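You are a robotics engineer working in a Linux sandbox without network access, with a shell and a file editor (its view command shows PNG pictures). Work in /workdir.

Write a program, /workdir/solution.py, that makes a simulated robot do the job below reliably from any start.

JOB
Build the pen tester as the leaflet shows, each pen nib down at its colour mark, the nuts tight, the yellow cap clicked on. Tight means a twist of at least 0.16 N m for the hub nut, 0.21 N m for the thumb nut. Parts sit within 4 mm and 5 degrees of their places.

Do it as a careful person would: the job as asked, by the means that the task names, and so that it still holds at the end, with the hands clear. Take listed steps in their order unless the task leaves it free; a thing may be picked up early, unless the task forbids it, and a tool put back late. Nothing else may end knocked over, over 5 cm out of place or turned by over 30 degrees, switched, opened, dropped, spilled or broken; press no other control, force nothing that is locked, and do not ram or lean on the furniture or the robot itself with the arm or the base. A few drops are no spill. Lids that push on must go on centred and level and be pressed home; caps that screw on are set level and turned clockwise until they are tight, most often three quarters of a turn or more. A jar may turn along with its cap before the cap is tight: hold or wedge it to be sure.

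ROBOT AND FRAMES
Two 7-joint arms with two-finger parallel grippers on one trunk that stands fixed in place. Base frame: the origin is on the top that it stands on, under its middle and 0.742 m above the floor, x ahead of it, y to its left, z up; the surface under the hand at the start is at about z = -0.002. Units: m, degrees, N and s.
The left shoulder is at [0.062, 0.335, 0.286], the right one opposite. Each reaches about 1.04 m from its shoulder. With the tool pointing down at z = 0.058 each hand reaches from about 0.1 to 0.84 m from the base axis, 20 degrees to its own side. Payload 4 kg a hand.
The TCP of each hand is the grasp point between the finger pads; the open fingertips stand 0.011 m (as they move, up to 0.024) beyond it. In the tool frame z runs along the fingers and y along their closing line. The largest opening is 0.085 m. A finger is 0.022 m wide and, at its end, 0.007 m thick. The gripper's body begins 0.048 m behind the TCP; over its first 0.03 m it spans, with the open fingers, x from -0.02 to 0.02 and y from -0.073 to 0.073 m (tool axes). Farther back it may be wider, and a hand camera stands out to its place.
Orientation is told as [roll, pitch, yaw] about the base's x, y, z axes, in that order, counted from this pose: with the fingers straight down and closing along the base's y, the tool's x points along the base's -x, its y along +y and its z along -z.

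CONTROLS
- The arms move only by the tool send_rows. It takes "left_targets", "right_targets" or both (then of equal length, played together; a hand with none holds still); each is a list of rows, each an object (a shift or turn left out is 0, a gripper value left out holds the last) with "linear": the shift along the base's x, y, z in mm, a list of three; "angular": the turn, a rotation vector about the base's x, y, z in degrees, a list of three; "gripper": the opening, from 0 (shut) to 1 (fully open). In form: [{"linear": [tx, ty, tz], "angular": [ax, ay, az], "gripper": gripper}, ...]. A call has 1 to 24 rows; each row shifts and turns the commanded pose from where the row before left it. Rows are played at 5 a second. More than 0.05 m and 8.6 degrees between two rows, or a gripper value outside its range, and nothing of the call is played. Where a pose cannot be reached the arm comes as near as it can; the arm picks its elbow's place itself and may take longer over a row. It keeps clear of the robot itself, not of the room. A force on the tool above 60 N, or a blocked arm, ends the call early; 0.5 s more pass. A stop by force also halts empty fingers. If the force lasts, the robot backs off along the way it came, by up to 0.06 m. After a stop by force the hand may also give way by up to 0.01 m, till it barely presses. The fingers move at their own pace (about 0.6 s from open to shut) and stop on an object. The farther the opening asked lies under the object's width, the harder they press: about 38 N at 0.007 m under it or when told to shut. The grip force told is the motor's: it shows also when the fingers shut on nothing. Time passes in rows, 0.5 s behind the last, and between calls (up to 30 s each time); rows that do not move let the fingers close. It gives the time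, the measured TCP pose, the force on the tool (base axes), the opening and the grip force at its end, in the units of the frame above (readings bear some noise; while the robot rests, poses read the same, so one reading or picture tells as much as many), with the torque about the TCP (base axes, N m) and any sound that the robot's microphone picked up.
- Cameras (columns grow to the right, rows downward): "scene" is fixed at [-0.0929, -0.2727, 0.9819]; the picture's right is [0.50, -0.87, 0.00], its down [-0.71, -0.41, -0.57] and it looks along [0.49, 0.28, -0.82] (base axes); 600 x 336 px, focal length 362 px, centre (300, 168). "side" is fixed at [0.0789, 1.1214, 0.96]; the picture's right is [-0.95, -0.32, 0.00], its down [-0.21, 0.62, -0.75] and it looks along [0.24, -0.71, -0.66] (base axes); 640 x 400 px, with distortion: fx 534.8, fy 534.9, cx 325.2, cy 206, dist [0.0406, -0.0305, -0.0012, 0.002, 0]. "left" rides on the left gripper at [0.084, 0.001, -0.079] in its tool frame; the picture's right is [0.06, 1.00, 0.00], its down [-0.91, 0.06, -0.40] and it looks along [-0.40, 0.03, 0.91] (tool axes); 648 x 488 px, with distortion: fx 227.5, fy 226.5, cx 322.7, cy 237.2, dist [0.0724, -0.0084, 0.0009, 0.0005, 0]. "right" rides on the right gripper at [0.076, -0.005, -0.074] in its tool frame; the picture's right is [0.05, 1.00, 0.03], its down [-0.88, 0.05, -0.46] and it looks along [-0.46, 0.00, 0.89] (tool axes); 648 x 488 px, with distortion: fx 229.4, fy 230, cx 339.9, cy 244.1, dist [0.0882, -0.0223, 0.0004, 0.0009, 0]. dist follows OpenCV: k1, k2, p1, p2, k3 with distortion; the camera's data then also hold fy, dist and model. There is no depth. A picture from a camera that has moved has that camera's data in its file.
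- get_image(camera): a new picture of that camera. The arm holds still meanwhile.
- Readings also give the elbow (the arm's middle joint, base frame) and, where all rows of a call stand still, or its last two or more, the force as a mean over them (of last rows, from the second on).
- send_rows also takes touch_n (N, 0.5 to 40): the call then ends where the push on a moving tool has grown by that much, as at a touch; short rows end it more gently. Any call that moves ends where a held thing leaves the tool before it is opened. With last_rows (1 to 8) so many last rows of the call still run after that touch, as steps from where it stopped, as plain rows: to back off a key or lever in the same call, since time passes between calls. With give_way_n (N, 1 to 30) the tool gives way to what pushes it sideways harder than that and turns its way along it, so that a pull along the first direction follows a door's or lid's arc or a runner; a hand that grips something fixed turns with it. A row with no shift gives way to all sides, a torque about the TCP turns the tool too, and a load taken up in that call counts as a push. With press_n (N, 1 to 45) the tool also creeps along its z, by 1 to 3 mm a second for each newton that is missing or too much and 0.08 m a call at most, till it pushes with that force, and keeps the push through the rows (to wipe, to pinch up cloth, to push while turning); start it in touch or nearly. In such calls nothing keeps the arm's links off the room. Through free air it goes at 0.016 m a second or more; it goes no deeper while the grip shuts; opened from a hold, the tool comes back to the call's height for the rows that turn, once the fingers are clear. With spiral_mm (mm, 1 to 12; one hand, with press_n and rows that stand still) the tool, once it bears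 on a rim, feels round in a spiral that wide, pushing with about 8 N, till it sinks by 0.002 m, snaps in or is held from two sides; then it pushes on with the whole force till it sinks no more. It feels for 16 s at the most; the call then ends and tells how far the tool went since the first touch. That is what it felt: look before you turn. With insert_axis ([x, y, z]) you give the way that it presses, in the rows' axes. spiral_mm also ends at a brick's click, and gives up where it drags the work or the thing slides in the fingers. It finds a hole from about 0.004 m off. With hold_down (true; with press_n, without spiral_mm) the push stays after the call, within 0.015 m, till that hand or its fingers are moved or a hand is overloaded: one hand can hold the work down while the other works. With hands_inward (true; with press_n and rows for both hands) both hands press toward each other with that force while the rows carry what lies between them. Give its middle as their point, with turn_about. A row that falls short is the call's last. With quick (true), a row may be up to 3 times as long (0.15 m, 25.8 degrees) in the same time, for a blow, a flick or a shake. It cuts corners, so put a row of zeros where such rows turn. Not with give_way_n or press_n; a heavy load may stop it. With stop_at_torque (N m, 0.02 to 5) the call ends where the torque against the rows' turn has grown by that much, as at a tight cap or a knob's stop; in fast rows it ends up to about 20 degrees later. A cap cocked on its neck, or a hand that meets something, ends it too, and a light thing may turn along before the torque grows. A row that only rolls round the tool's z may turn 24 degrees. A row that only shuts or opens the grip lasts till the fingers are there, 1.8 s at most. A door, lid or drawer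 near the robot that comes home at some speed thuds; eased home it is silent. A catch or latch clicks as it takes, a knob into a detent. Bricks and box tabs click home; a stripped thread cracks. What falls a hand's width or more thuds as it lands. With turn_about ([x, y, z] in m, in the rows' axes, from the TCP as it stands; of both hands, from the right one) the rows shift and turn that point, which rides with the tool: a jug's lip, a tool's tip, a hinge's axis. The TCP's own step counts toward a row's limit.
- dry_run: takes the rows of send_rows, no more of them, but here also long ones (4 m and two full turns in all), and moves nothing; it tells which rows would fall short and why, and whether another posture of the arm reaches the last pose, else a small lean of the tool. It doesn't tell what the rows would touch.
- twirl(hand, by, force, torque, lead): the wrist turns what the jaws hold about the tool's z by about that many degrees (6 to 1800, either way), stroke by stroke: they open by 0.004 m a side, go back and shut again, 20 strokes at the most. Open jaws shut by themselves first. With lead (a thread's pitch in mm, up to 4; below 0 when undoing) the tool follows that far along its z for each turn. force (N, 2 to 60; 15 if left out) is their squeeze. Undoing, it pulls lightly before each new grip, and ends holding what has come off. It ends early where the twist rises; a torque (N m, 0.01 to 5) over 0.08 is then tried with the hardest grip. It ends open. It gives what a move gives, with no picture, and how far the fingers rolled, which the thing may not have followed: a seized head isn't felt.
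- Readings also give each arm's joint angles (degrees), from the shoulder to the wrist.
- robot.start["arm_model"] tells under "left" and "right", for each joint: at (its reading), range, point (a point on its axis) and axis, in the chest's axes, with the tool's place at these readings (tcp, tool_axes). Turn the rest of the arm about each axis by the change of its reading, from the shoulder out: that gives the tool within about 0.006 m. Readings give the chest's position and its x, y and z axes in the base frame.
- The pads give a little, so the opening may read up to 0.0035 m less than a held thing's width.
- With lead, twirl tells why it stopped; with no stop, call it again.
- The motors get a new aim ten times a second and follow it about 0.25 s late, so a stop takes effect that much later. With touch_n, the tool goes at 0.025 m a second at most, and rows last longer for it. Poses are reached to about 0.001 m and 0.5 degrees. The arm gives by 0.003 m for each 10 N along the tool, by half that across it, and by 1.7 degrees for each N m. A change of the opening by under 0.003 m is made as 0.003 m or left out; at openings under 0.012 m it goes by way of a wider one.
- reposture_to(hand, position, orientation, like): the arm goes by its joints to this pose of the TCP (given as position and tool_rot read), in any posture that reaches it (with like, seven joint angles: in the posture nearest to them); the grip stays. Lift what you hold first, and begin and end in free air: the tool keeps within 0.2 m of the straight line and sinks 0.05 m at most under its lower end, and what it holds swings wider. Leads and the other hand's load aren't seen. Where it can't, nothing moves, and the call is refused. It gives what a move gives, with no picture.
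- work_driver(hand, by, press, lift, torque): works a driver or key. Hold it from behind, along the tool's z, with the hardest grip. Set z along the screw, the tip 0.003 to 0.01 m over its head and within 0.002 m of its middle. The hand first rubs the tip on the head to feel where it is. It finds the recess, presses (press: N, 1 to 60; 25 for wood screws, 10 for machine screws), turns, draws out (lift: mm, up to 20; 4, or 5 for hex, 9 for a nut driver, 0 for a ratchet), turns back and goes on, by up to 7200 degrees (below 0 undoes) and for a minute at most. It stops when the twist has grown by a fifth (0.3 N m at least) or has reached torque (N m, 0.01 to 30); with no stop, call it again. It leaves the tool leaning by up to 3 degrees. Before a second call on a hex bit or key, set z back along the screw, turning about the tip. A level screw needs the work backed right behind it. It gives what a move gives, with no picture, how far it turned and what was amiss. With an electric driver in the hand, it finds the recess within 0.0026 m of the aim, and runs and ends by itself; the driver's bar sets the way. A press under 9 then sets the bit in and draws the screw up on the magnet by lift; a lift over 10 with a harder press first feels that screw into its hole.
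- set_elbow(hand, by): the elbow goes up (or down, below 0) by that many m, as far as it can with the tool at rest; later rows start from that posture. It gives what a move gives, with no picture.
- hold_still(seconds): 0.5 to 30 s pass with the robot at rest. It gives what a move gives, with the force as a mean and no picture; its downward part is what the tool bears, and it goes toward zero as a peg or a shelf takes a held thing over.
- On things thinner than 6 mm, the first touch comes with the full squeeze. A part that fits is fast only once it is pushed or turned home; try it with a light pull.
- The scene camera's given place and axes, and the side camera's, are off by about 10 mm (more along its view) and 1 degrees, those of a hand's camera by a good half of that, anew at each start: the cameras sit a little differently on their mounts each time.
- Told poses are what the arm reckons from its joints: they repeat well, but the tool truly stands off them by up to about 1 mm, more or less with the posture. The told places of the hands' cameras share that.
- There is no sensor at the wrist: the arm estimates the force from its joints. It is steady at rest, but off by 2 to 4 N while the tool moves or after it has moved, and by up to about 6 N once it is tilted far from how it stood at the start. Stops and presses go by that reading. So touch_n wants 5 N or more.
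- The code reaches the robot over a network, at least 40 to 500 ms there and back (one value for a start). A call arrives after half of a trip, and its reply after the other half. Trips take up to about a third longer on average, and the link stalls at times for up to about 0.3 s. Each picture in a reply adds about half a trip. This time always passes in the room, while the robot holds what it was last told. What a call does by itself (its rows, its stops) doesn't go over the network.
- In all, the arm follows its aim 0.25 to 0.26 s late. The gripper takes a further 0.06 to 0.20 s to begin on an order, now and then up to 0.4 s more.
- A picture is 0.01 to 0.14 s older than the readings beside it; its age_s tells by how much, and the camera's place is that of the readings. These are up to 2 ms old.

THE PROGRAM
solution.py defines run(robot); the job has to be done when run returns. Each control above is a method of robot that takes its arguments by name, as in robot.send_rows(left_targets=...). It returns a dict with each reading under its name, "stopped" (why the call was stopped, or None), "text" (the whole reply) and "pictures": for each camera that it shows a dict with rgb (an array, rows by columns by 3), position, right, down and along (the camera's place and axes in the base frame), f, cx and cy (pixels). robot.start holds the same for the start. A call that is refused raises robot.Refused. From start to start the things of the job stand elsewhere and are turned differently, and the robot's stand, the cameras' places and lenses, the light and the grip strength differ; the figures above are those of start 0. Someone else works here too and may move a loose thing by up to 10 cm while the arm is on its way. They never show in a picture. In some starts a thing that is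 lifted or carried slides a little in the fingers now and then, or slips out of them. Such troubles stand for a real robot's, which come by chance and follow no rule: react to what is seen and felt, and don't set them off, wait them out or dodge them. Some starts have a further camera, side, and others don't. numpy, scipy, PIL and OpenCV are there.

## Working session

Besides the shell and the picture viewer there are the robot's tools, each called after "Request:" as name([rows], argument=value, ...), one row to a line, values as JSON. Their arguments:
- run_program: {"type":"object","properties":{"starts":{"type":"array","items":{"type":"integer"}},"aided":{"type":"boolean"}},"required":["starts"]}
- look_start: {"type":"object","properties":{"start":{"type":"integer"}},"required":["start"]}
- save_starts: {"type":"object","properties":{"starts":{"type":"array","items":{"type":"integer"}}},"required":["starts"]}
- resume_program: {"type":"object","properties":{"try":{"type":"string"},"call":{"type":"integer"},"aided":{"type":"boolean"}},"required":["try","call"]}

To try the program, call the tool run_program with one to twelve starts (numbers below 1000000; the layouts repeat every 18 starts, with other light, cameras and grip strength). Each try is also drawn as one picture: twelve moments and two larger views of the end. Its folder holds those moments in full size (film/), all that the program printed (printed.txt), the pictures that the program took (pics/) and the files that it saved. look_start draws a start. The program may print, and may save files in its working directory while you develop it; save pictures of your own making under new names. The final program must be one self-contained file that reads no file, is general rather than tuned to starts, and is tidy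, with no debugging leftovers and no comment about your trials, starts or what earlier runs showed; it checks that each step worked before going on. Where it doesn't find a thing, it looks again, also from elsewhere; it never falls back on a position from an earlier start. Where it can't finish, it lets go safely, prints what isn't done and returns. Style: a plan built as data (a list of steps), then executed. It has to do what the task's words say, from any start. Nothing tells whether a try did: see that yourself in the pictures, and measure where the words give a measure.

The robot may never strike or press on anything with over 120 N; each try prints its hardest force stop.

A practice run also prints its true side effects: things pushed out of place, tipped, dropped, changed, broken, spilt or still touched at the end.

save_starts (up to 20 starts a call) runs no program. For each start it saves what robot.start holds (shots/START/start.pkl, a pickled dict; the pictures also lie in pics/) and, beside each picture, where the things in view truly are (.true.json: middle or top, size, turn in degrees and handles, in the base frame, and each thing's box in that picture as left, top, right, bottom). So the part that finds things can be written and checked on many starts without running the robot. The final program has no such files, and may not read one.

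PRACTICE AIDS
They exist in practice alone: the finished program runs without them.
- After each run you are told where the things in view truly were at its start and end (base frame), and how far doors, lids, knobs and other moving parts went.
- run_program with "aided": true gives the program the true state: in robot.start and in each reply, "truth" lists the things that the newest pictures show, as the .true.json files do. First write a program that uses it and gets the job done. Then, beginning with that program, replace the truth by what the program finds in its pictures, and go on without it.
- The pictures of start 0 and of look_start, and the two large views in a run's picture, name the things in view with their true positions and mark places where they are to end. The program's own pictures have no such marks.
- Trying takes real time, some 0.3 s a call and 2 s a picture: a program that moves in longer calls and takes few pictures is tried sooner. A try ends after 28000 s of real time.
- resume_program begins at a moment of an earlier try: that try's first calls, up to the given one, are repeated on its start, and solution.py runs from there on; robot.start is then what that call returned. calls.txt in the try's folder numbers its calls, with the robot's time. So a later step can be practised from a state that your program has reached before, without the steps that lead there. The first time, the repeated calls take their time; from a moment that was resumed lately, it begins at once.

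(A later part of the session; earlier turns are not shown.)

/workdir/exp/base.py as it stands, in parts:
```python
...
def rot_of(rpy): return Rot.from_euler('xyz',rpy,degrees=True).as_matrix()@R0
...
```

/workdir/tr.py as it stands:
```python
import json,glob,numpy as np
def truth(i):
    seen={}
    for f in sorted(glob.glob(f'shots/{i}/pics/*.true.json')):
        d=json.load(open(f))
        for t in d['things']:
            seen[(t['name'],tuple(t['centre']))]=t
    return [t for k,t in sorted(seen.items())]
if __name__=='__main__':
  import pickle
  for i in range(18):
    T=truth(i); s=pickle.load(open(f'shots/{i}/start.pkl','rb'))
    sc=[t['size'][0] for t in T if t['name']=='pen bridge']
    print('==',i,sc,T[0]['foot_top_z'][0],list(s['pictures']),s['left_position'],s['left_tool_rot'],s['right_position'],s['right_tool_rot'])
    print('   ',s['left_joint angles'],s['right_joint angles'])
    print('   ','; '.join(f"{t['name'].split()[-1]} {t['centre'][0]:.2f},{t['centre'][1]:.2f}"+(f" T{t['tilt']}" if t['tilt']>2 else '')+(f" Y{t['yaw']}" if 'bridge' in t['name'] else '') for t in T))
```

```bash
cd /workdir; ls runs/002_start0 runs/002_start0/pics runs/002_start0/film; cut -c1-700 runs/002_start0/printed.txt | head -60; head -8 runs/002_start0/calls.txt | cut -c1-300
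```

```text
runs/002_start0:
calls.txt
film
film.png
pics
printed.txt
solution.py

runs/002_start0/film:
00_0s.png
01_0s.png
02_6s.png
03_6s.png
04_11s.png
05_11s.png
06_17s.png
07_17s.png
08_24s.png
09_24s.png
10_24s.png
11_24s.png

runs/002_start0/pics:
000_left.json
000_left.png
000_right.json
000_right.png
000_scene.json
000_scene.png
000_side.json
000_side.png
002_left.json
002_left.png
005_left.json
005_left.png
008_left.json
008_left.png
010_left.json
010_left.png
012_left.json
012_left.png
014_left.json
014_left.png
017_left.json
017_left.png
019_left.json
019_left.png
021_left.json
021_left.png
023_left.json
023_left.png
026_left.json
026_left.png
028_left.json
028_left.png
030_left.json
030_left.png
032_left.json
032_left.png
[-0.79803005  0.26536903  0.5410428 ] -18.393520211549724
left -> [0.42 0.1  0.36] err [0.  0.1 0.1] [-0.2, -40.2, -18.4] [19.6, -8.0, -20.6, 117.1, 20.6, 34.3, 144.2] t 1.8 F [0.5, 1.3, -0.5]
0.8857314586639404 t: 1.8
left_position: [0.42, 0.1001, 0.3601]
left_tool_rot: [-0.2, -40.2, -18.4]
left_wrist_force: [0.5, 1.3, -0.5]
left_moment: [-0.06, 0.09, -0.15]
left_grip_width: 0.0852
left_finger_force: 0.1
left_joint angles: [19.6, -8.0, -20.6, 117.1, 20.6, 34.3, 144.2]
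left_elbow: [0.0049, 0.356, 0.7018]
right_position: [0.3636, -0.2815, 0.3607]
right_tool_rot: [0.0, 0.0, 0.0]
right_wrist_force: [0.1, 0.1, -0.1]
right_moment: [-0.01, 0.01, -0.01]
right_grip_width: 0.0852
right_finger_force: 0.2
right_joint angles: [114.4, -30.6, 68.6, 98.8, 28.3, 92.9, 132.7]
right_elbow: [0.1551, -0.5161, 0.651]
left joints allow a turn about the tool's z of: [30.0, -360.0]
chest position: [0.0, -0.0001, 0.2856]
chest axes: [[1.0, 0.0, 0.0], [0.0, 1.0, 0.0], [0.0, 0.0, 1.0]] ['stopped', 'text', 't', 'left_position', 'left_tool_rot', 'left_wrist_force', 'left_moment', 'left_grip_width', 'left_finger_force', 'left_joint angles', 'left_elbow', 'right_position', 'right_tool_rot', 'right_wrist_force', 'right_moment', 'right_grip_width', 'right_finger_force', 'right_joint angles', 'right_elbow', "left joints allow a turn about the tool's z of", 'chest position', 'chest axes', 'truth', 'pictures'] []
0.5740652084350586 taken ['stopped', 'text', 'taken', 'truth', 'pictures']
{'stopped': None, 'text': 'every row is in reach', 'every row is in reach': '', 'truth': [{'name': 'drive wheel', 'centre': [0.336, -0.368, 0.011], 'size': [0.038, 0.038, 0.025], 'yaw': -31.0, 'tilt': 0, 'foot_top_z': [-0.002, 0.023]}, {'name': 'thrust bearing', 'centre': [0.119, 0.151, 0.004], 'size': [0.035, 0.035, 0.012], 'yaw': -176.0, 'tilt': 0, 'foot_top_z': [-0.002, 0.01]}, {'name': 'test plate', 'centre': [0.376, 0.463, 0.01], 'size': [0.173, 0.173, 0.023], 'yaw': -101.0, 'tilt': 0, 'foot_top_z': [-0.002, 0.021]}, {'name': 'pillar', 'centre': [0.505, 0.193, 0.034], 'size': [0.023, 0.023, 0.072], 'yaw': -71.0, 'tilt': 0, 'foot_top_z': [-0.002, 0.07]}, {'name': 'pillar', 'centre': [0.4
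left -> [0.5484 0.1207 0.2701] err [ 0.8  0.4 -0.8] [-0.2, -39.8, -18.3] [14.2, 12.3, -13.6, 115.3, 31.7, 15.2, 144.0] t 3.5 F [0.4, -1.0, -0.3]
left -> [0.733  0.2224 0.2707] err [-0.2 -0.1  0.8] [-0.1, -39.9, -18.4] [-20.9, 36.6, -43.8, 86.5, 38.5, 28.6, 162.5] t 5.5 F [1.2, -0.3, 0.5]
left -> [0.6985 0.1186 0.2707] err [-0.2 -0.2 -0.7] [0.2, -39.9, -18.3] [-3.2, 32.4, -34.1, 89.5, 43.9, 27.6, 144.8] t 7.0 F [0.4, 0.5, 0.1]
left -> [0.6681 0.0273 0.2707] err [-0.1  0.4  0.1] [0.4, -39.9, -18.2] [12.4, 32.2, -28.0, 87.5, 48.7, 31.6, 131.3] t 8.4 F [1.5, -0.8, -1.0]
left -> [ 0.6364 -0.0681  0.2707] err [ 0.4 -0.3  0.2] [0.0, -40.3, -18.4] [26.2, 35.1, -24.7, 81.8, 52.3, 37.5, 121.3] t 9.8 F [0.8, 1.8, -0.8]
left -> [ 0.5927 -0.0554  0.2   ] err [-0.6  1.2  0.4] [-0.1, -39.9, -18.4] [33.1, 34.1, -14.8, 96.3, 64.4, 26.1, 102.0] t 11.3 F [1.4, 0.0, -1.2]
left -> [0.6244 0.04   0.2   ] err [ 0.7 -0.8 -0.9] [0.1, -40.0, -18.8] [20.8, 31.0, -14.8, 102.6, 65.7, 16.9, 108.7] t 12.8 F [-0.4, 0.6, -1.7]
left -> [0.6548 0.1313 0.2   ] err [-0.1  0.2 -0.2] [0.1, -40.0, -18.6] [3.0, 30.8, -22.0, 104.6, 62.4, 12.2, 122.7] t 14.3 F [2.1, -0.5, -1.5]
left -> [0.6893 0.2351 0.2   ] err [-0.6 -0.8  1.1] [-0.2, -40.0, -18.3] [-21.7, 36.1, -39.1, 101.6, 57.1, 14.7, 143.0] t 15.7 F [0.8, 0.2, -0.1]
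left -> [0.6471 0.2473 0.1319] err [ 0.3 -0.2  0.2] [-0.1, -40.1, -18.3] [1.3, 33.7, -1.8, 114.5, 52.5, -11.7, 140.6] t 17.2 F [1.9, -0.3, -0.5]
left -> [0.6126 0.1435 0.1319] err [-0.3  0.5  0. ] [0.1, -39.9, -18.3] [29.0, 32.7, 14.2, 117.7, 34.1, -11.9, 142.6] t 18.6 F [2.0, 0.0, -1.6]
left -> [0.5823 0.0522 0.1319] err [-0.1 -0.4 -0.7] [0.1, -40.0, -18.3] [49.9, 35.0, 24.1, 115.4, 23.3, -7.7, 139.5] t 20.0 F [1.3, -0.2, -0.3]
left -> [ 0.5505 -0.0432  0.1319] err [-0.6  0.   0. ] [0.2, -40.0, -18.3] [66.4, 38.9, 30.3, 108.6, 17.2, 0.5, 133.2] t 21.4 F [1.8, 0.2, -0.2]
left -> [0.42 0.1  0.36] err [ 1.   0.8 -0.7] [-0.5, -40.3, -18.5] [94.0, -12.7, 41.2, 118.9, 44.0, 42.6, 121.9] t 23.8 F [1.5, -0.2, 0.3]
1 1.8 s send_rows
2 1.9 s get_image
3 2.1 s dry_run
4 3.5 s send_rows
5 3.6 s get_image
6 5.5 s send_rows
7 5.6 s get_image
8 7.0 s send_rows
```

```bash
cd /workdir; python3 -c "
import cv2,numpy as np
P='runs/002_start0/pics/%03d_left.png'
def g(i,s=2.0,crop=True):
    im=cv2.imread(P%i)
    if crop: im=im[40:360,150:500]
    return cv2.resize(im[::-1,::-1],None,fx=s,fy=s,interpolation=cv2.INTER_CUBIC)
cv2.imwrite('view/l0.png',g(5,2.5,False))
cv2.imwrite('view/l1.png',np.vstack([np.hstack([g(8,2.5),g(10,2.5)]),np.hstack([g(12,2.5),g(14,2.5)])]))
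cv2.imwrite('view/l2.png',np.vstack([np.hstack([g(23,2.5),g(21,2.5)]),np.hstack([g(19,2.5),g(17,2.5)])]))
cv2.imwrite('view/l3.png',np.vstack([np.hstack([g(26,2.5),g(28,2.5)]),np.hstack([g(30,2.5),g(32,2.5)])]))
"
```

```text
(no output)
```

View /workdir/view/l1.png

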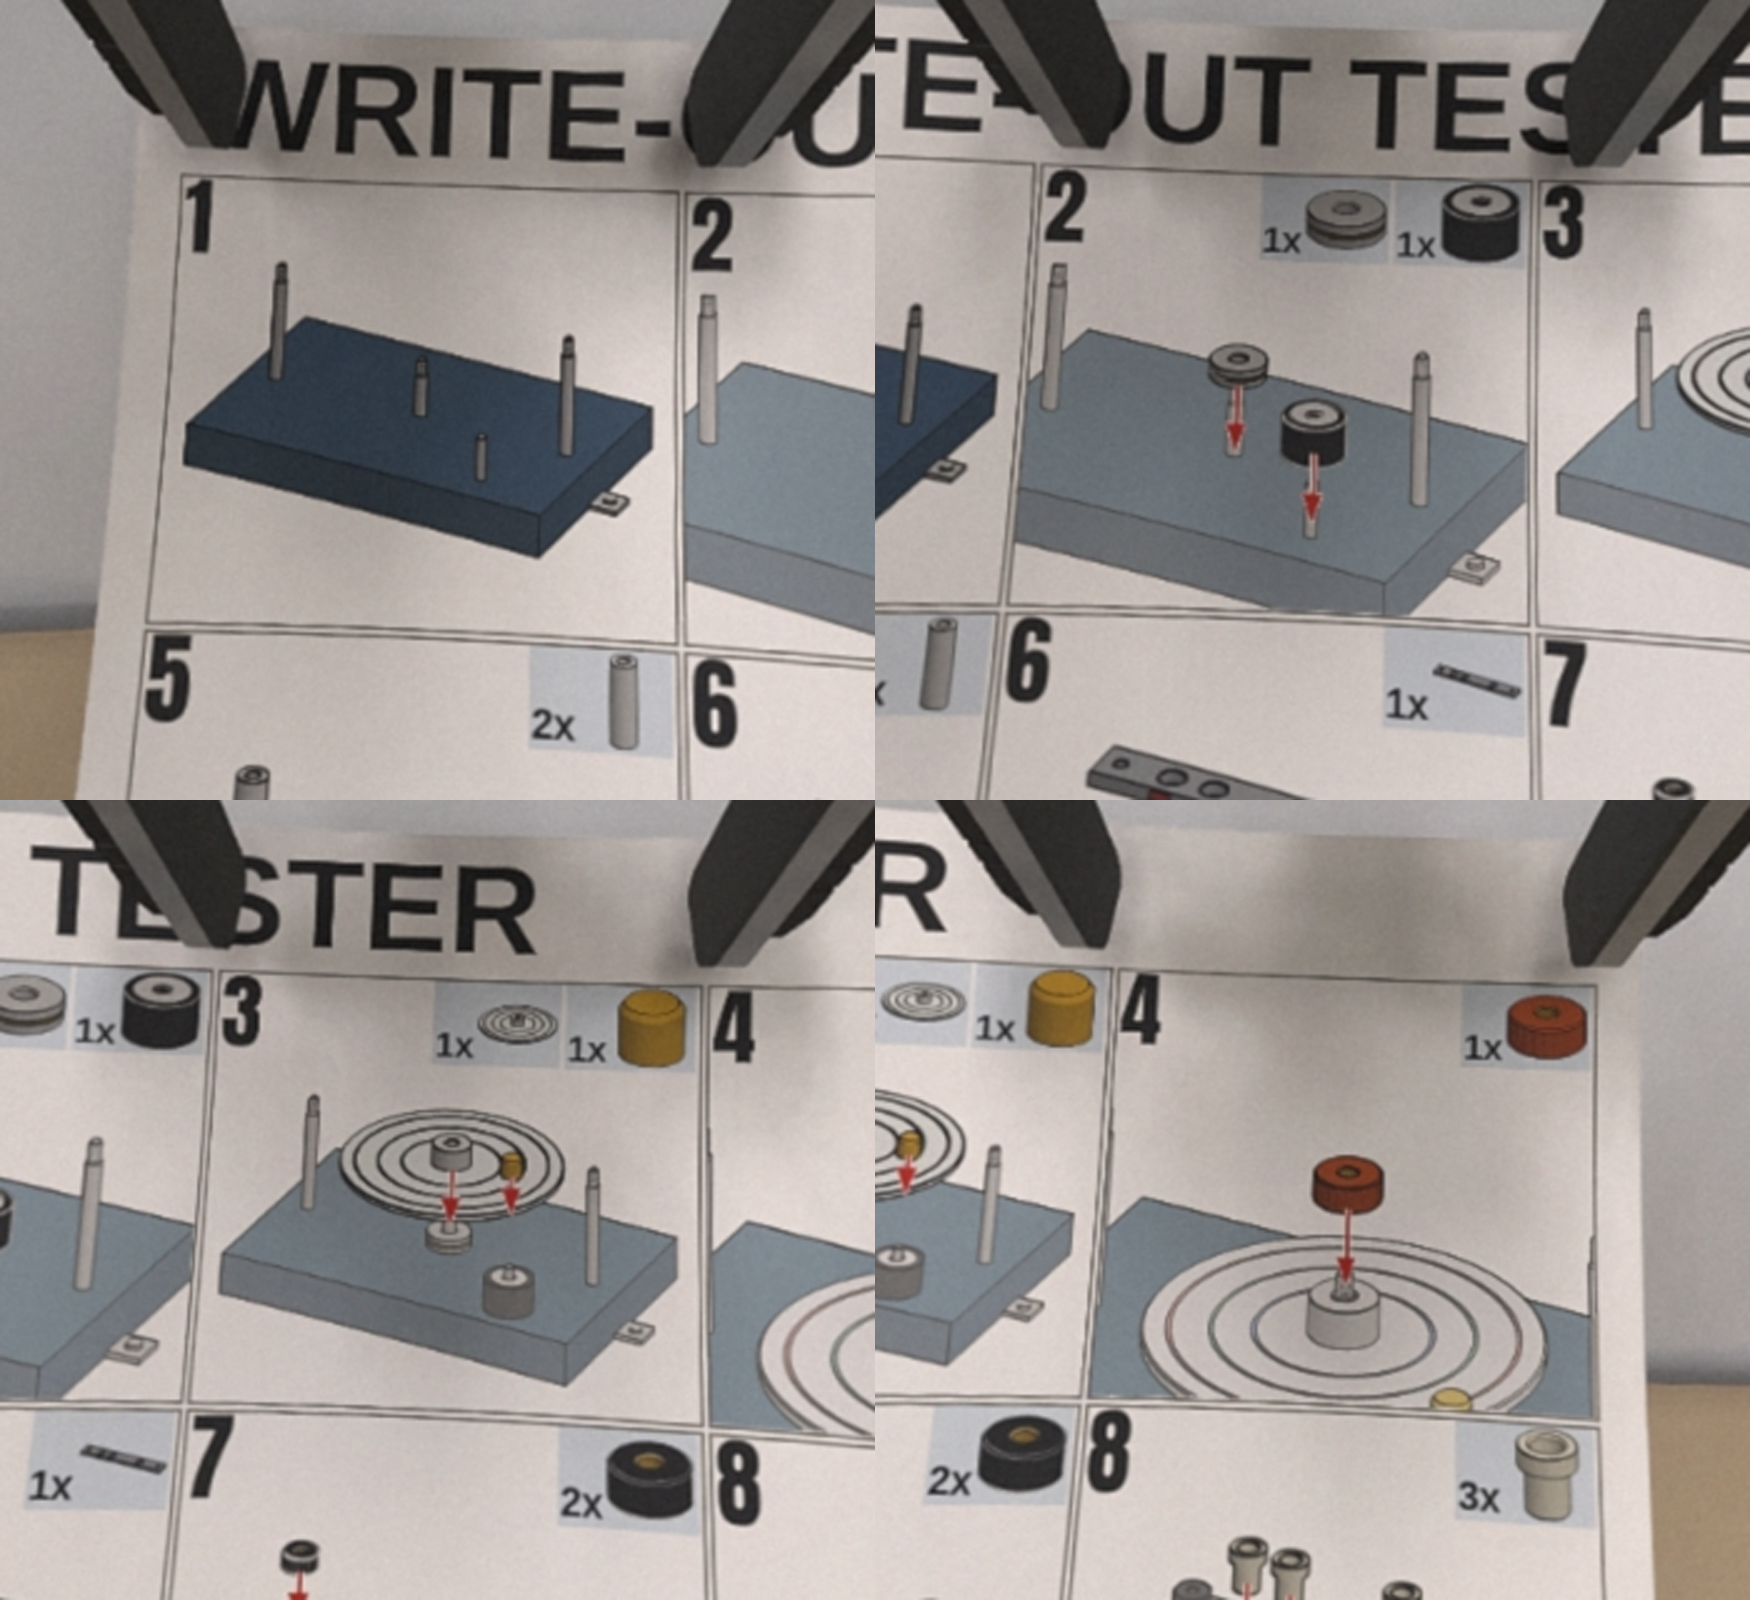

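View /workdir/view/l2.png

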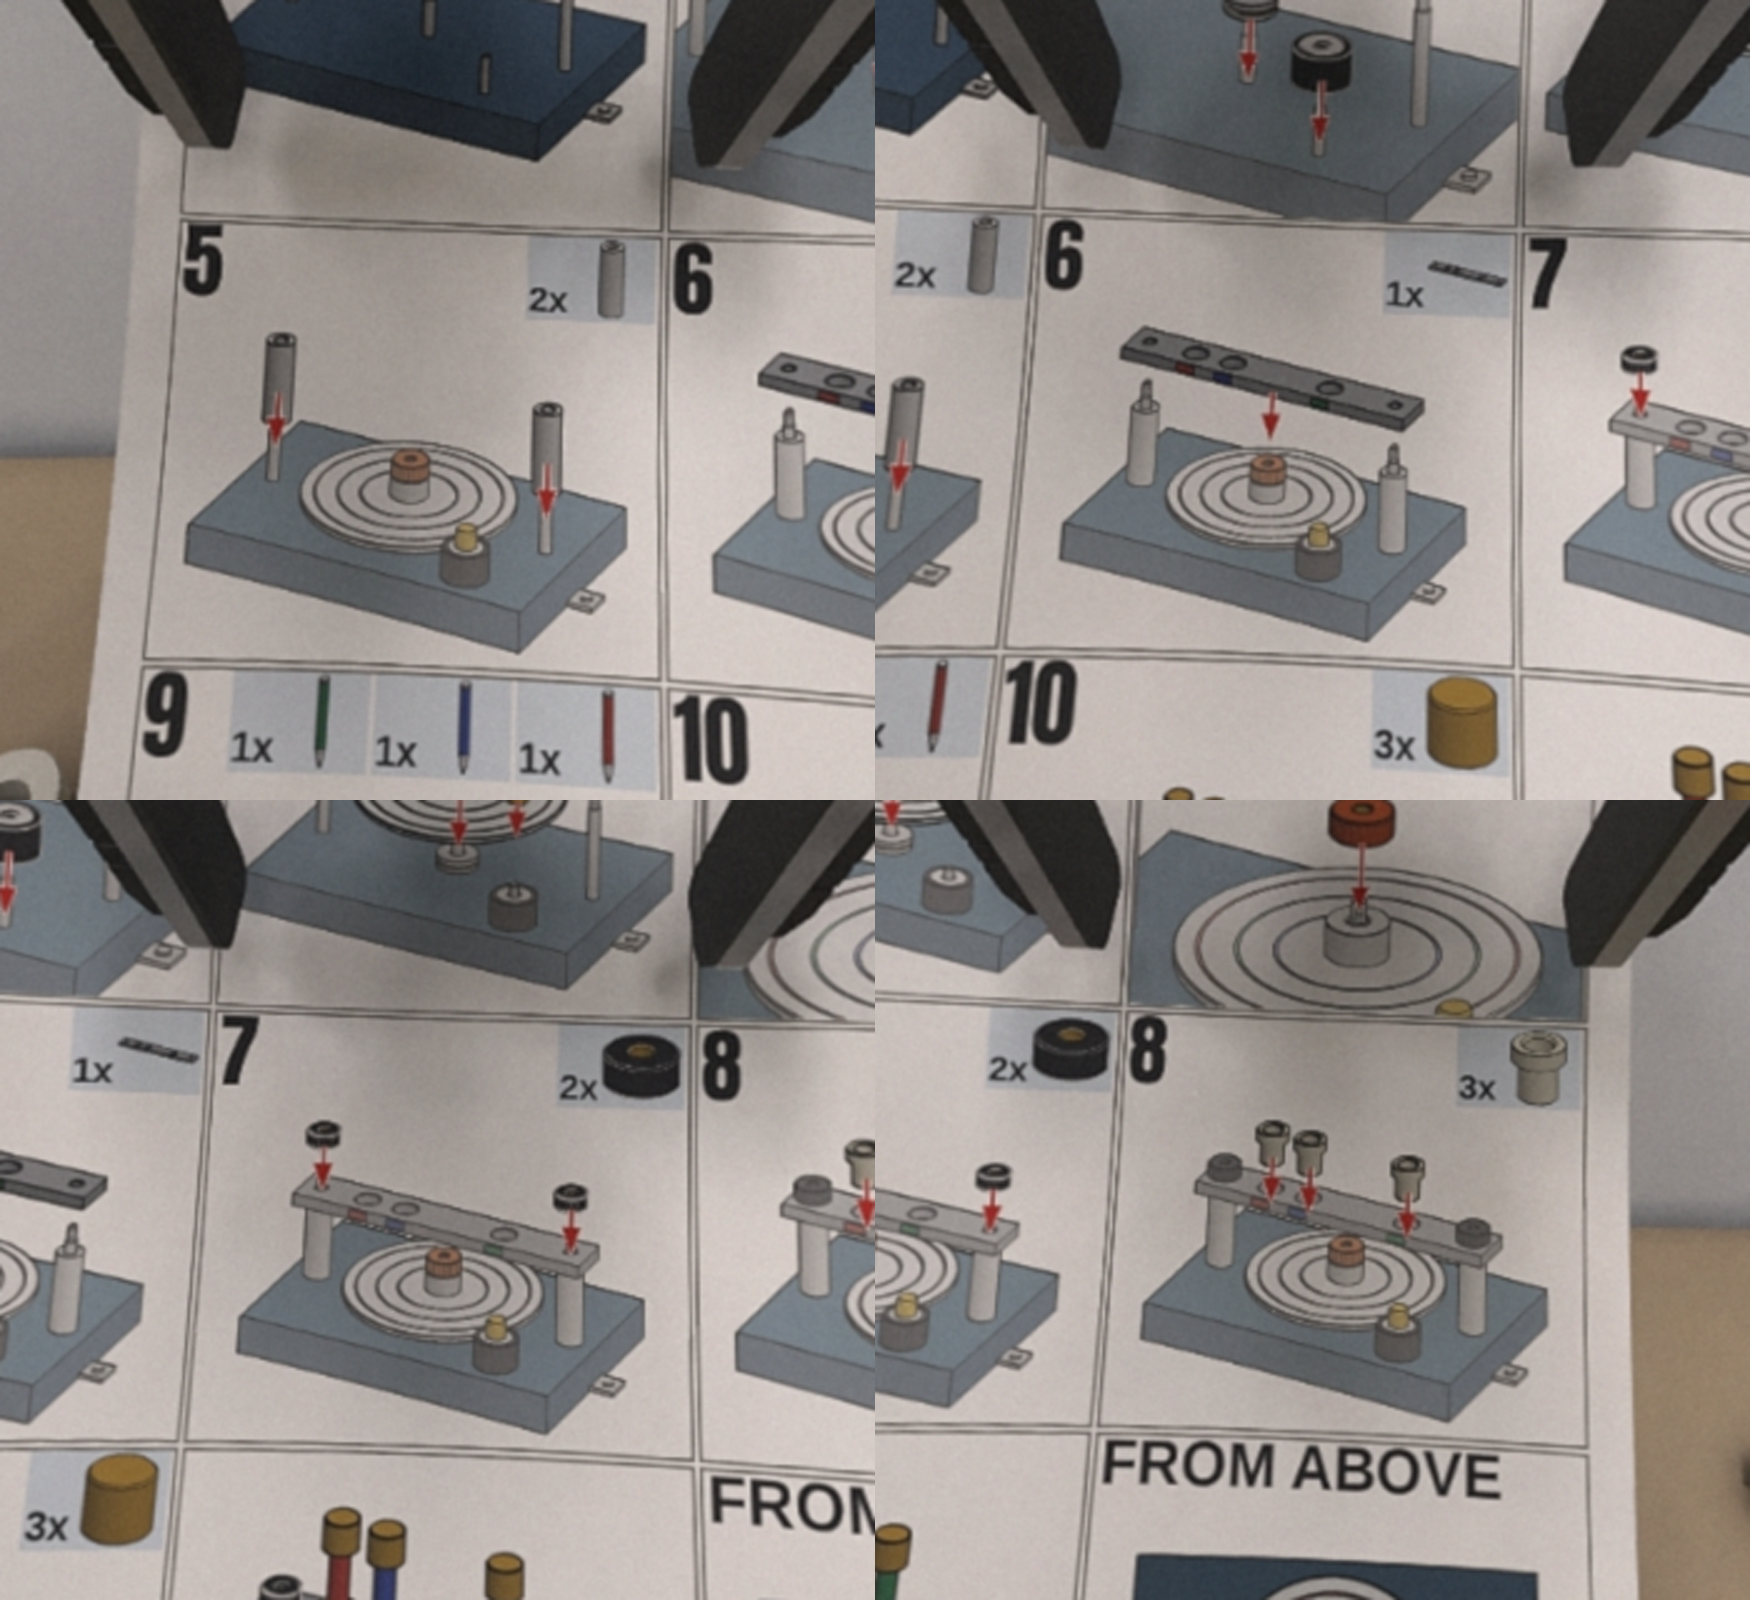

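View /workdir/view/l3.png

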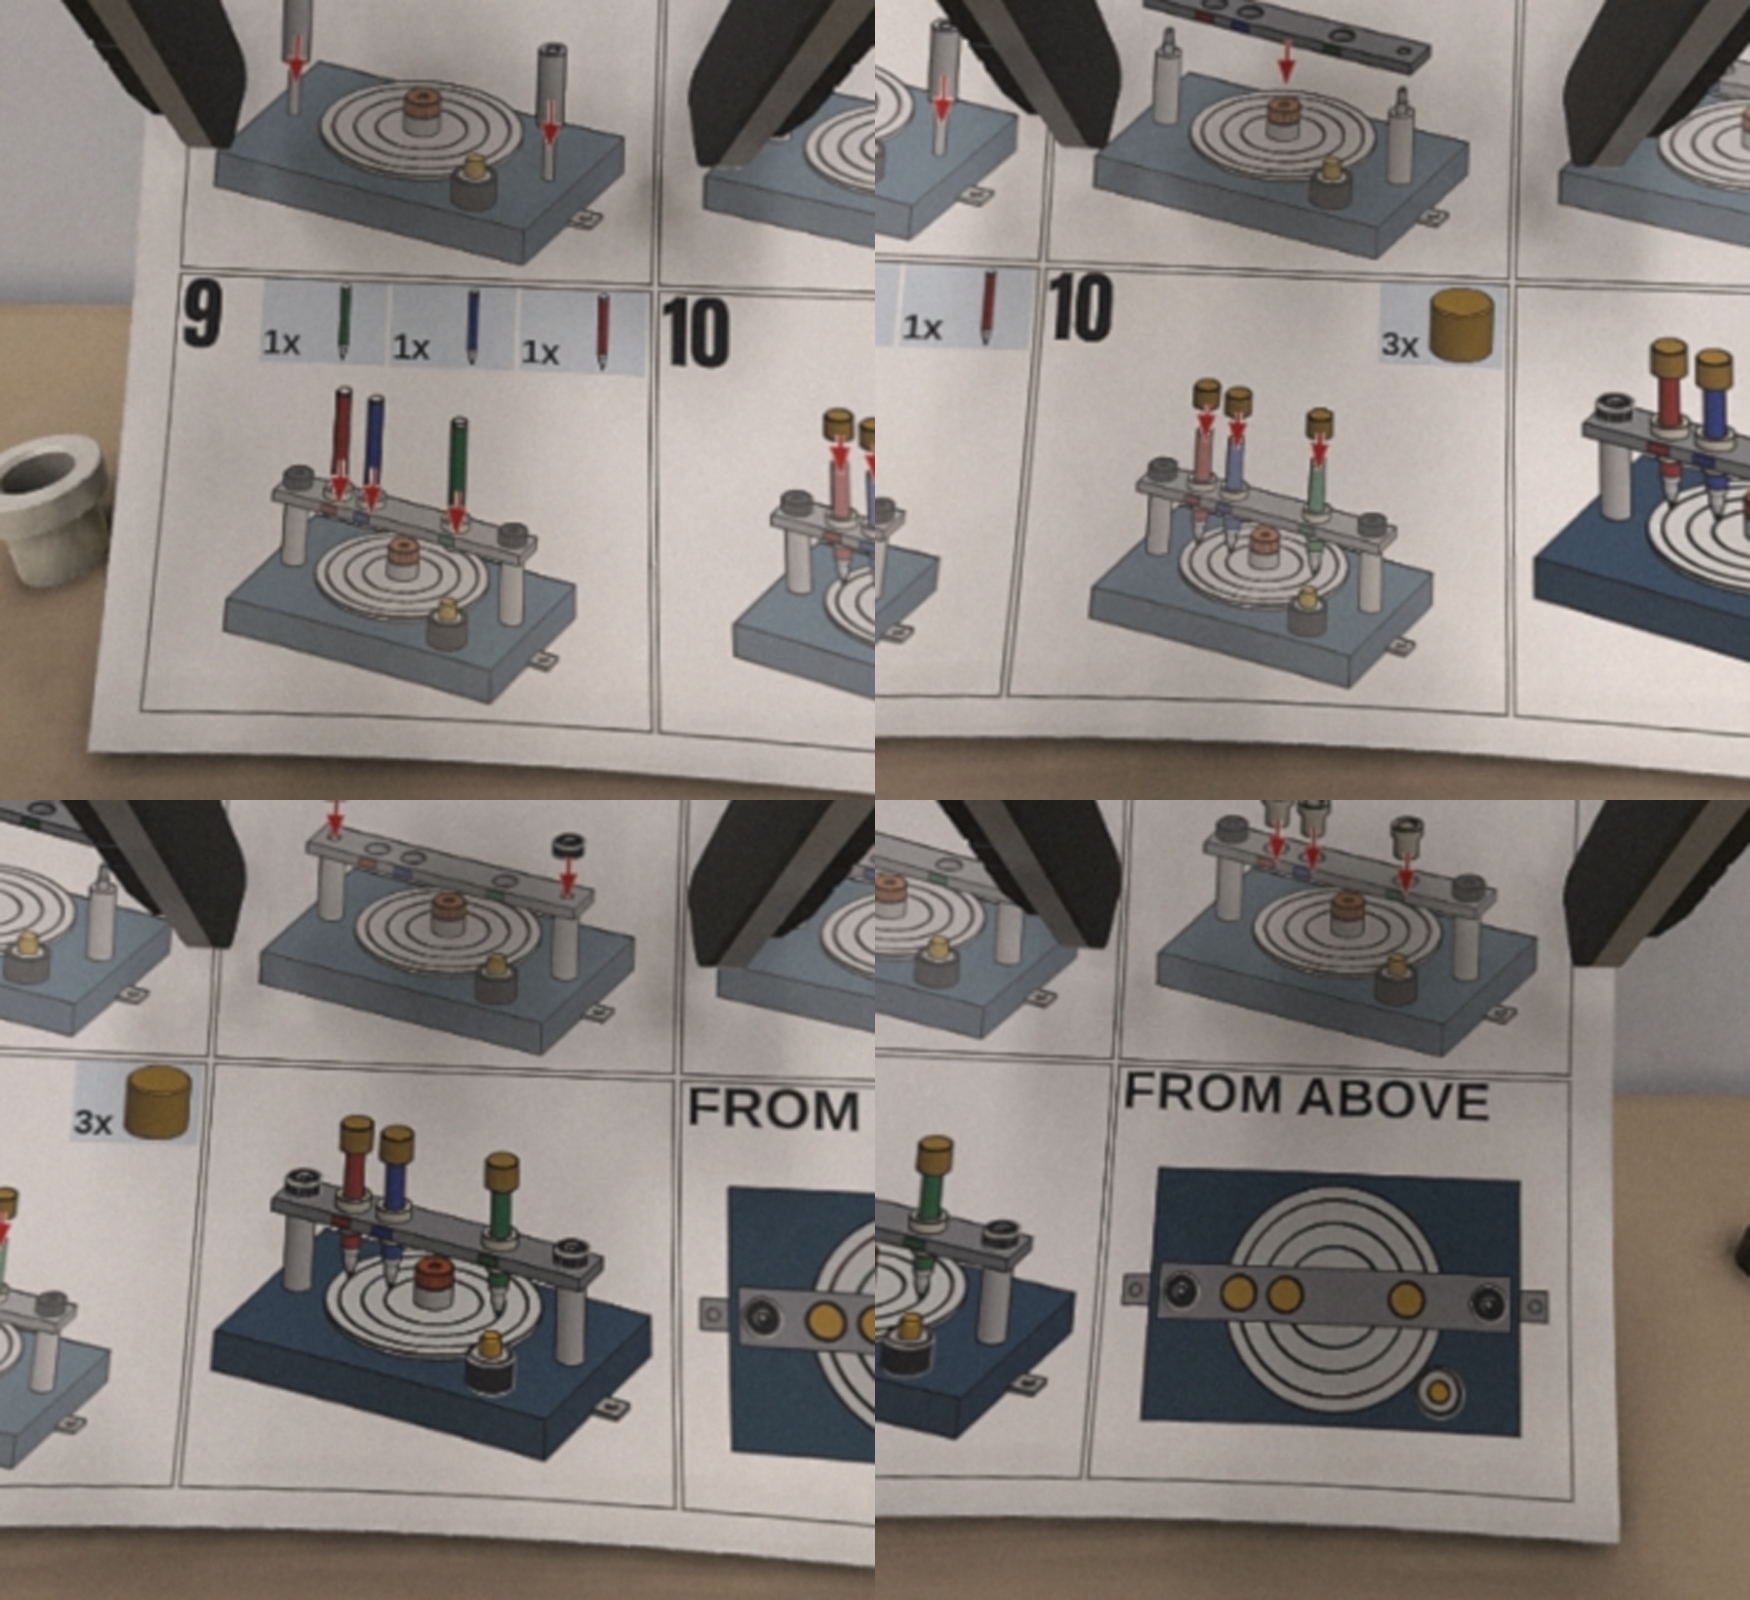

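Request:
save_starts(starts=[18,19,20,21,22,23,24,25,26,27,28,29,30,31,32,33,34,35,52,70])

```text
shots/18: start.pkl, pics/000_scene.true.json, pics/000_right.true.json, pics/000_left.true.json, pics/000_side.true.json
shots/19: start.pkl, pics/000_scene.true.json, pics/000_right.true.json, pics/000_left.true.json, pics/000_side.true.json
shots/20: start.pkl, pics/000_scene.true.json, pics/000_right.true.json, pics/000_left.true.json, pics/000_side.true.json
shots/21: start.pkl, pics/000_scene.true.json, pics/000_right.true.json, pics/000_left.true.json, pics/000_side.true.json
shots/22: start.pkl, pics/000_scene.true.json, pics/000_right.true.json, pics/000_left.true.json, pics/000_side.true.json
shots/23: start.pkl, pics/000_scene.true.json, pics/000_right.true.json, pics/000_left.true.json, pics/000_side.true.json
shots/24: start.pkl, pics/000_scene.true.json, pics/000_right.true.json, pics/000_left.true.json, pics/000_side.true.json
shots/25: start.pkl, pics/000_scene.true.json, pics/000_right.true.json, pics/000_left.true.json, pics/000_side.true.json
shots/26: start.pkl, pics/000_scene.true.json, pics/000_right.true.json, pics/000_left.true.json, pics/000_side.true.json
shots/27: start.pkl, pics/000_scene.true.json, pics/000_right.true.json, pics/000_left.true.json, pics/000_side.true.json
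shots/28: start.pkl, pics/000_scene.true.json, pics/000_right.true.json, pics/000_left.true.json, pics/000_side.true.json
shots/29: start.pkl, pics/000_scene.true.json, pics/000_right.true.json, pics/000_left.true.json, pics/000_side.true.json
shots/30: start.pkl, pics/000_scene.true.json, pics/000_right.true.json, pics/000_left.true.json, pics/000_side.true.json
shots/31: start.pkl, pics/000_scene.true.json, pics/000_right.true.json, pics/000_left.true.json, pics/000_side.true.json
shots/32: start.pkl, pics/000_scene.true.json, pics/000_right.true.json, pics/000_left.true.json, pics/000_side.true.json
shots/33: start.pkl, pics/000_scene.true.json, pics/000_right.true.json, pics/000_left.true.json, pics/000_side.true.json
shots/34: start.pkl, pics/000_scene.true.json, pics/000_right.true.json, pics/000_left.true.json, pics/000_side.true.json
shots/35: start.pkl, pics/000_scene.true.json, pics/000_right.true.json, pics/000_left.true.json, pics/000_side.true.json
shots/52: start.pkl, pics/000_scene.true.json, pics/000_right.true.json, pics/000_left.true.json, pics/000_side.true.json
shots/70: start.pkl, pics/000_scene.true.json, pics/000_right.true.json, pics/000_left.true.json, pics/000_side.true.json
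```

```bash
cd /workdir; python3 -c "
from tr import *
import pickle
for i in [0,18,1,19,2,20,3,21,16,34,52,70]:
    T=truth(i); s=pickle.load(open(f'shots/{i}/start.pkl','rb'))
    sc=[t['size'][0] for t in T if t['name']=='pen bridge']
    print('==',i,sc,T[0]['foot_top_z'][0],list(s['pictures']),s['left_position'],s['right_position'])
    print('   ','; '.join(f\"{t['name'].split()[-1]} {t['centre'][0]:.2f},{t['centre'][1]:.2f}\"+(f\" T{t['tilt']}\" if t['tilt']>2 else '')+(f\" Y{t['yaw']}\" if 'bridge' in t['name'] else '') for t in T))
for i in range(18,36):
    T=truth(i); print(i,len(T),[(t['name'],t['tilt']) for t in T if t['tilt']>2],[t['size'][0] for t in T if t['name']=='pen bridge'],T[0]['foot_top_z'][0],end=' | ')
"
```

```text
== 0 [0.274] -0.002 ['scene', 'right', 'left', 'side'] [0.4533, 0.076, 0.3597] [0.3636, -0.2815, 0.3607]
    wheel 0.34,-0.37; bush 0.28,-0.19; bush 0.34,-0.14; bush 0.69,0.35; bridge 0.18,-0.11 Y77.0; weight 0.27,-0.12; weight 0.43,-0.29; weight 0.54,0.22; pillar 0.40,-0.38; pillar 0.51,0.19; cap 0.22,0.18; pen 0.54,0.38; pen 0.55,0.43; pen 0.56,0.49; plate 0.38,0.46; bearing 0.12,0.15
== 18 [0.274] -0.002 ['scene', 'right', 'left', 'side'] [0.369, 0.0751, 0.3367] [0.4564, -0.2961, 0.3157]
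    wheel 0.34,-0.37; bush 0.28,-0.19; bush 0.34,-0.14; bush 0.69,0.35; bridge 0.18,-0.11 Y77.0; weight 0.27,-0.12; weight 0.43,-0.29; weight 0.54,0.22; pillar 0.40,-0.38; pillar 0.51,0.19; cap 0.22,0.18; pen 0.54,0.38; pen 0.55,0.43; pen 0.56,0.49; plate 0.38,0.46; bearing 0.12,0.15
== 1 [0.281] -0.003 ['scene', 'right', 'left', 'side'] [0.2298, 0.6355, 0.3199] [0.4557, -0.0618, 0.3701]
    wheel 0.36,0.50; bush 0.19,0.71; bush 0.47,-0.24; bush 0.60,-0.12; bridge 0.12,0.10 Y-96.0; weight 0.18,0.29; weight 0.25,0.05; weight 0.39,-0.07; pillar 0.24,-0.17; pillar 0.59,-0.05; cap 0.12,-0.13; pen 0.42,0.64; pen 0.42,0.58; pen 0.42,0.53; plate 0.22,0.51; bearing 0.31,0.07
== 19 [0.281] -0.003 ['scene', 'right', 'left', 'side'] [0.415, 0.3513, 0.3576] [0.3716, -0.0571, 0.3408]
    wheel 0.36,0.50; bush 0.19,0.71; bush 0.47,-0.24; bush 0.60,-0.12; bridge 0.12,0.10 Y-96.0; weight 0.18,0.29; weight 0.25,0.05; weight 0.39,-0.07; pillar 0.24,-0.17; pillar 0.59,-0.05; cap 0.12,-0.13; pen 0.42,0.64; pen 0.42,0.58; pen 0.42,0.53; plate 0.22,0.51; bearing 0.31,0.07
== 2 [0.308] -0.002 ['scene', 'right', 'left', 'side'] [0.3914, 0.469, 0.369] [0.3763, 0.016, 0.281]
    wheel 0.46,0.00; bush 0.32,-0.08; bush 0.45,0.84; bush 0.57,0.63; bridge 0.21,0.00 Y-98.0; weight 0.10,-0.04; weight 0.18,0.24; weight 0.32,0.55; pillar 0.34,0.10; pillar 0.44,0.15; cap 0.34,0.04; pen 0.47,0.56; pen 0.47,0.62; pen 0.47,0.68; plate 0.11,0.52; bearing 0.43,-0.14
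== 20 [0.308] -0.002 ['scene', 'right', 'left', 'side'] [0.3968, 0.4861, 0.3892] [0.3761, 0.0034, 0.353]
    wheel 0.46,0.00; bush 0.32,-0.08; bush 0.45,0.84; bush 0.57,0.63; bridge 0.21,0.00 Y-98.0; weight 0.10,-0.04; weight 0.18,0.24; weight 0.32,0.55; pillar 0.34,0.10; pillar 0.44,0.15; cap 0.34,0.04; pen 0.47,0.56; pen 0.47,0.62; pen 0.47,0.68; plate 0.11,0.52; bearing 0.43,-0.14
== 3 [0.308] -0.004 ['scene', 'right', 'left', 'side'] [0.3442, 0.1516, 0.3904] [0.4299, -0.1635, 0.3371]
    wheel 0.32,0.03; bush 0.31,-0.23; bush 0.31,0.80; bush 0.50,0.67; bridge 0.17,0.01 Y-94.0; weight -0.00,0.10; weight 0.06,0.60; weight 0.16,0.21; pillar 0.29,0.06; pillar 0.45,0.01; cap 0.48,0.19; pen 0.46,0.51; pen 0.46,0.57; pen 0.46,0.63; plate 0.23,0.52; bearing 0.39,-0.02
== 21 [0.308] -0.004 ['scene', 'right', 'left', 'side'] [0.4192, 0.1892, 0.3697] [0.4191, -0.1884, 0.3288]
    wheel 0.32,0.03; bush 0.31,-0.23; bush 0.31,0.80; bush 0.50,0.67; bridge 0.17,0.01 Y-94.0; weight -0.00,0.10; weight 0.06,0.60; weight 0.16,0.21; pillar 0.29,0.06; pillar 0.45,0.01; cap 0.48,0.19; pen 0.46,0.51; pen 0.46,0.57; pen 0.46,0.63; plate 0.23,0.52; bearing 0.39,-0.02
== 16 [0.281] -0.007 ['scene', 'right', 'left', 'side'] [0.4898, 0.2354, 0.3141] [0.4493, -0.1012, 0.3016]
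    wheel 0.36,0.43; bush 0.07,0.06 T80; bush 0.18,-0.09; bush 0.63,0.42; bridge -0.03,0.11 Y50.0; weight 0.20,0.25; weight 0.24,-0.04; weight 0.70,0.28; pillar 0.14,-0.27; pillar 0.33,0.00; cap -0.02,-0.11; pen 0.59,0.26; pen 0.64,0.30; pen 0.67,0.33; plate 0.50,0.65; bearing 0.14,-0.05
== 34 [0.281] -0.007 ['scene', 'right', 'left', 'side'] [0.4532, 0.299, 0.2979] [0.3664, -0.086, 0.3888]
    wheel 0.36,0.43; bush 0.07,0.06 T80; bush 0.18,-0.09; bush 0.63,0.42; bridge -0.03,0.11 Y50.0; weight 0.20,0.25; weight 0.24,-0.04; weight 0.70,0.28; pillar 0.14,-0.27; pillar 0.33,0.00; cap -0.02,-0.11; pen 0.59,0.26; pen 0.64,0.30; pen 0.67,0.33; plate 0.50,0.65; bearing 0.14,-0.05
== 52 [0.281] -0.007 ['scene', 'right', 'left', 'side'] [0.5148, 0.3734, 0.3142] [0.3609, -0.1062, 0.3944]
    wheel 0.36,0.43; bush 0.07,0.06 T80; bush 0.18,-0.09; bush 0.63,0.42; bridge -0.03,0.11 Y50.0; weight 0.20,0.25; weight 0.24,-0.04; weight 0.70,0.28; pillar 0.14,-0.27; pillar 0.33,0.00; cap -0.02,-0.11; pen 0.59,0.26; pen 0.64,0.30; pen 0.67,0.33; plate 0.50,0.65; bearing 0.14,-0.05
== 70 [0.281] -0.007 ['scene', 'right', 'left', 'side'] [0.5202, 0.3872, 0.2947] [0.3586, -0.1123, 0.3711]
    wheel 0.36,0.43; bush 0.07,0.06 T80; bush 0.18,-0.09; bush 0.63,0.42; bridge -0.03,0.11 Y50.0; weight 0.20,0.25; weight 0.24,-0.04; weight 0.70,0.28; pillar 0.14,-0.27; pillar 0.33,0.00; cap -0.02,-0.11; pen 0.59,0.26; pen 0.64,0.30; pen 0.67,0.33; plate 0.50,0.65; bearing 0.14,-0.05
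18 16 [] [0.274] -0.002 | 19 16 [] [0.281] -0.003 | 20 16 [] [0.308] -0.002 | 21 16 [] [0.308] -0.004 | 22 16 [] [0.279] -0.003 | 23 16 [] [0.296] 0.0 | 24 16 [] [0.274] -0.004 | 25 16 [] [0.298] -0.001 | 26 16 [] [0.292] -0.005 | 27 16 [] [0.3] -0.003 | 28 16 [] [0.268] -0.003 | 29 16 [] [0.305] -0.005 | 30 16 [] [0.27] -0.002 | 31 16 [] [0.272] -0.006 | 32 16 [] [0.271] -0.003 | 33 16 [] [0.266] -0.004 | 34 16 [('guide bush', 80)] [0.281] -0.007 | 35 16 [] [0.304] -0.009 | 
```

```bash
cd /workdir; cat > mont.py <<'E'
import sys,cv2,numpy as np
def mont(files,out,cols=3,s=1.0,label=True):
    ims=[cv2.imread(f) if isinstance(f,str) else f for f in files]
    ims=[cv2.resize(i,None,fx=s,fy=s,interpolation=cv2.INTER_CUBIC if s>1 else cv2.INTER_AREA) for i in ims]
    H=max(i.shape[0] for i in ims);W=max(i.shape[1] for i in ims)
    rows=(len(ims)+cols-1)//cols
    o=np.zeros((H*rows,W*min(cols,len(ims)),3),np.uint8)
    for k,i in enumerate(ims):
        if label and isinstance(files[k],str): cv2.putText(i,files[k].split('/')[-1][:-4],(4,i.shape[0]-6),0,0.5,(0,255,255),1)
        o[k//cols*H:k//cols*H+i.shape[0],k%cols*W:k%cols*W+i.shape[1]]=i
    cv2.imwrite(out,o)
if __name__=='__main__':
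    mont(sys.argv[3:],'/workdir/view/m.png',int(sys.argv[1]),float(sys.argv[2]))
E
python3 mont.py 3 1 shots/{16,34,52}/pics/000_side.png shots/{34,52,70}/pics/000_scene.png; cat shots/{1,2,3,4}/pics/000_left.json; python3 - <<'E'
import pickle,numpy as np,sys
sys.path.insert(0,'exp'); from base import *
print()
for i in range(0,36,3):
    s=pickle.load(open(f'shots/{i}/start.pkl','rb'))
    for h in('left','right'):
        p=s['pictures'][h]; R=rot_of(s[h+'_tool_rot'])
        print(i,h,np.round(R.T@(p['position']-s[h+'_position']),3),np.round(R.T@p['along'],2),np.round(R.T@p['right'],2),p['f'],p['cx'],p['cy'],p['dist'][:2])
E
```

```text
{"position": [0.156, 0.6321, 0.392], "right": [-0.0043, 0.9999, -0.0109], "down": [0.8979, 0.0086, 0.44], "along": [0.4401, -0.0079, -0.8979], "f": 245.8, "cx": 322.4, "cy": 240.8, "fy": 245.0, "dist": [0.0882, -0.0165, -0.0003, 0.0005, 0], "model": "radial", "age_s": 0.028}{"position": [0.3045, 0.4742, 0.4472], "right": [0.0793, 0.9969, -0.0024], "down": [0.9034, -0.0709, 0.4228], "along": [0.4214, -0.0357, -0.9062], "f": 273.5, "cx": 333.6, "cy": 241.5, "fy": 274.4, "dist": [0.0402, -0.0127, 0.0015, -0.0006, 0], "model": "radial", "age_s": 0.024}{"position": [0.259, 0.1482, 0.4673], "right": [0.0153, 0.9981, 0.0608], "down": [0.9107, -0.0389, 0.4112], "along": [0.4127, 0.049, -0.9095], "f": 266.3, "cx": 324.6, "cy": 235.3, "fy": 267.1, "dist": [0.0727, -0.0167, 0.0003, -0.0012, 0], "model": "radial", "age_s": 0.049}{"position": [0.4651, -0.0324, 0.4121], "right": [0.0654, 0.9967, 0.0481], "down": [0.8941, -0.0799, 0.4408], "along": [0.4432, 0.0142, -0.8963], "f": 236.4, "cx": 311.6, "cy": 238.7, "fy": 235.7, "dist": [0.0466, -0.0128, -0.001, 0.0008, 0], "model": "radial", "age_s": 0.035}
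0 left [ 0.084  0.002 -0.078] [-0.4   0.03  0.91] [ 0.06  1.   -0.  ] 227.5 322.7 237.2 [ 0.0724 -0.0084]
0 right [ 0.076 -0.005 -0.072] [-0.46 -0.    0.89] [0.05 1.   0.03] 229.4 339.9 244.1 [ 0.0882 -0.0223]
3 left [ 0.085 -0.003 -0.077] [-0.41  0.05  0.91] [-0.02  1.   -0.06] 266.3 324.6 235.3 [ 0.0727 -0.0167]
3 right [ 0.081 -0.    -0.076] [-0.48 -0.06  0.87] [0.02 1.   0.08] 274.5 324.4 240.3 [ 0.0738 -0.0123]
6 left [ 0.076 -0.006 -0.073] [-0.44 -0.04  0.9 ] [-0.03  1.    0.03] 216.4 316.8 246.8 [ 0.0829 -0.0175]
6 right [ 0.086  0.002 -0.078] [-0.46  0.07  0.89] [-0.04  0.99 -0.1 ] 250.6 316.9 241.4 [ 0.1    -0.0355]
9 left [ 0.079 -0.004 -0.076] [-0.41  0.02  0.91] [ 0.02  1.   -0.01] 250.7 335.2 256.3 [ 0.0603 -0.0008]
9 right [ 0.075 -0.002 -0.074] [-0.49  0.04  0.87] [0.08 1.   0.  ] 249.1 327.2 239.1 [ 0.1    -0.0359]
12 left [ 0.077  0.004 -0.074] [-0.42 -0.02  0.91] [-0.05  1.   -0.01] 243.7 327.6 243.4 [ 0.1    -0.0215]
12 right [ 0.084 -0.005 -0.075] [-0.48 -0.03  0.88] [-0.08  1.   -0.01] 220.9 325.6 251.7 [ 0.1    -0.0223]
15 left [ 0.079 -0.002 -0.075] [-0.47  0.01  0.88] [ 0.01  1.   -0.01] 252.3 321.0 244.9 [ 0.0811 -0.0335]
15 right [ 0.079  0.003 -0.073] [-0.48  0.05  0.88] [-0.05  1.   -0.09] 238.9 339.1 250.4 [ 0.0414 -0.0021]
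18 left [ 0.077 -0.001 -0.073] [-0.4  -0.07  0.91] [0.02 1.   0.08] 264.7 308.3 232.4 [ 0.0723 -0.0131]
18 right [ 0.081 -0.003 -0.071] [-0.35  0.06  0.93] [ 0.11  0.99 -0.02] 255.3 328.0 243.6 [0.0362 0.0165]
21 left [ 0.084  0.005 -0.076] [-0.36  0.04  0.93] [ 0.05  1.   -0.02] 217.5 334.8 247.8 [0.0635 0.0037]
21 right [ 0.083 -0.001 -0.076] [-0.49 -0.04  0.87] [0.02 1.   0.05] 238.5 338.0 237.3 [ 0.1    -0.0313]
24 left [ 0.076  0.006 -0.075] [-0.44 -0.05  0.9 ] [-0.05  1.    0.03] 277.3 340.0 229.4 [ 0.0948 -0.0235]
24 right [ 0.077  0.004 -0.071] [-0.39 -0.03  0.92] [-0.07  1.    0.01] 235.4 326.0 246.1 [ 0.0874 -0.0208]
27 left [ 0.083 -0.003 -0.076] [-0.5   0.01  0.87] [0.04 1.   0.01] 254.7 322.1 239.5 [ 0.1  -0.02]
27 right [ 0.083 -0.001 -0.077] [-0.37 -0.02  0.93] [-0.07  1.   -0.01] 274.7 328.4 236.0 [ 0.1    -0.0071]
30 left [ 0.077 -0.004 -0.076] [-0.43 -0.04  0.9 ] [-0.09  1.    0.  ] 263.7 324.0 244.8 [0.042  0.0027]
30 right [ 0.078  0.003 -0.077] [-0.44  0.02  0.9 ] [-0.03  1.   -0.04] 281.3 321.5 257.2 [ 0.1    -0.0335]
33 left [ 0.08   0.004 -0.075] [-0.43  0.03  0.9 ] [-0.    1.   -0.04] 249.6 324.3 242.4 [ 0.0929 -0.0341]
33 right [ 0.076  0.001 -0.071] [-0.4  -0.06  0.92] [0.01 1.   0.07] 287.5 324.7 239.3 [ 0.0445 -0.0193]
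```

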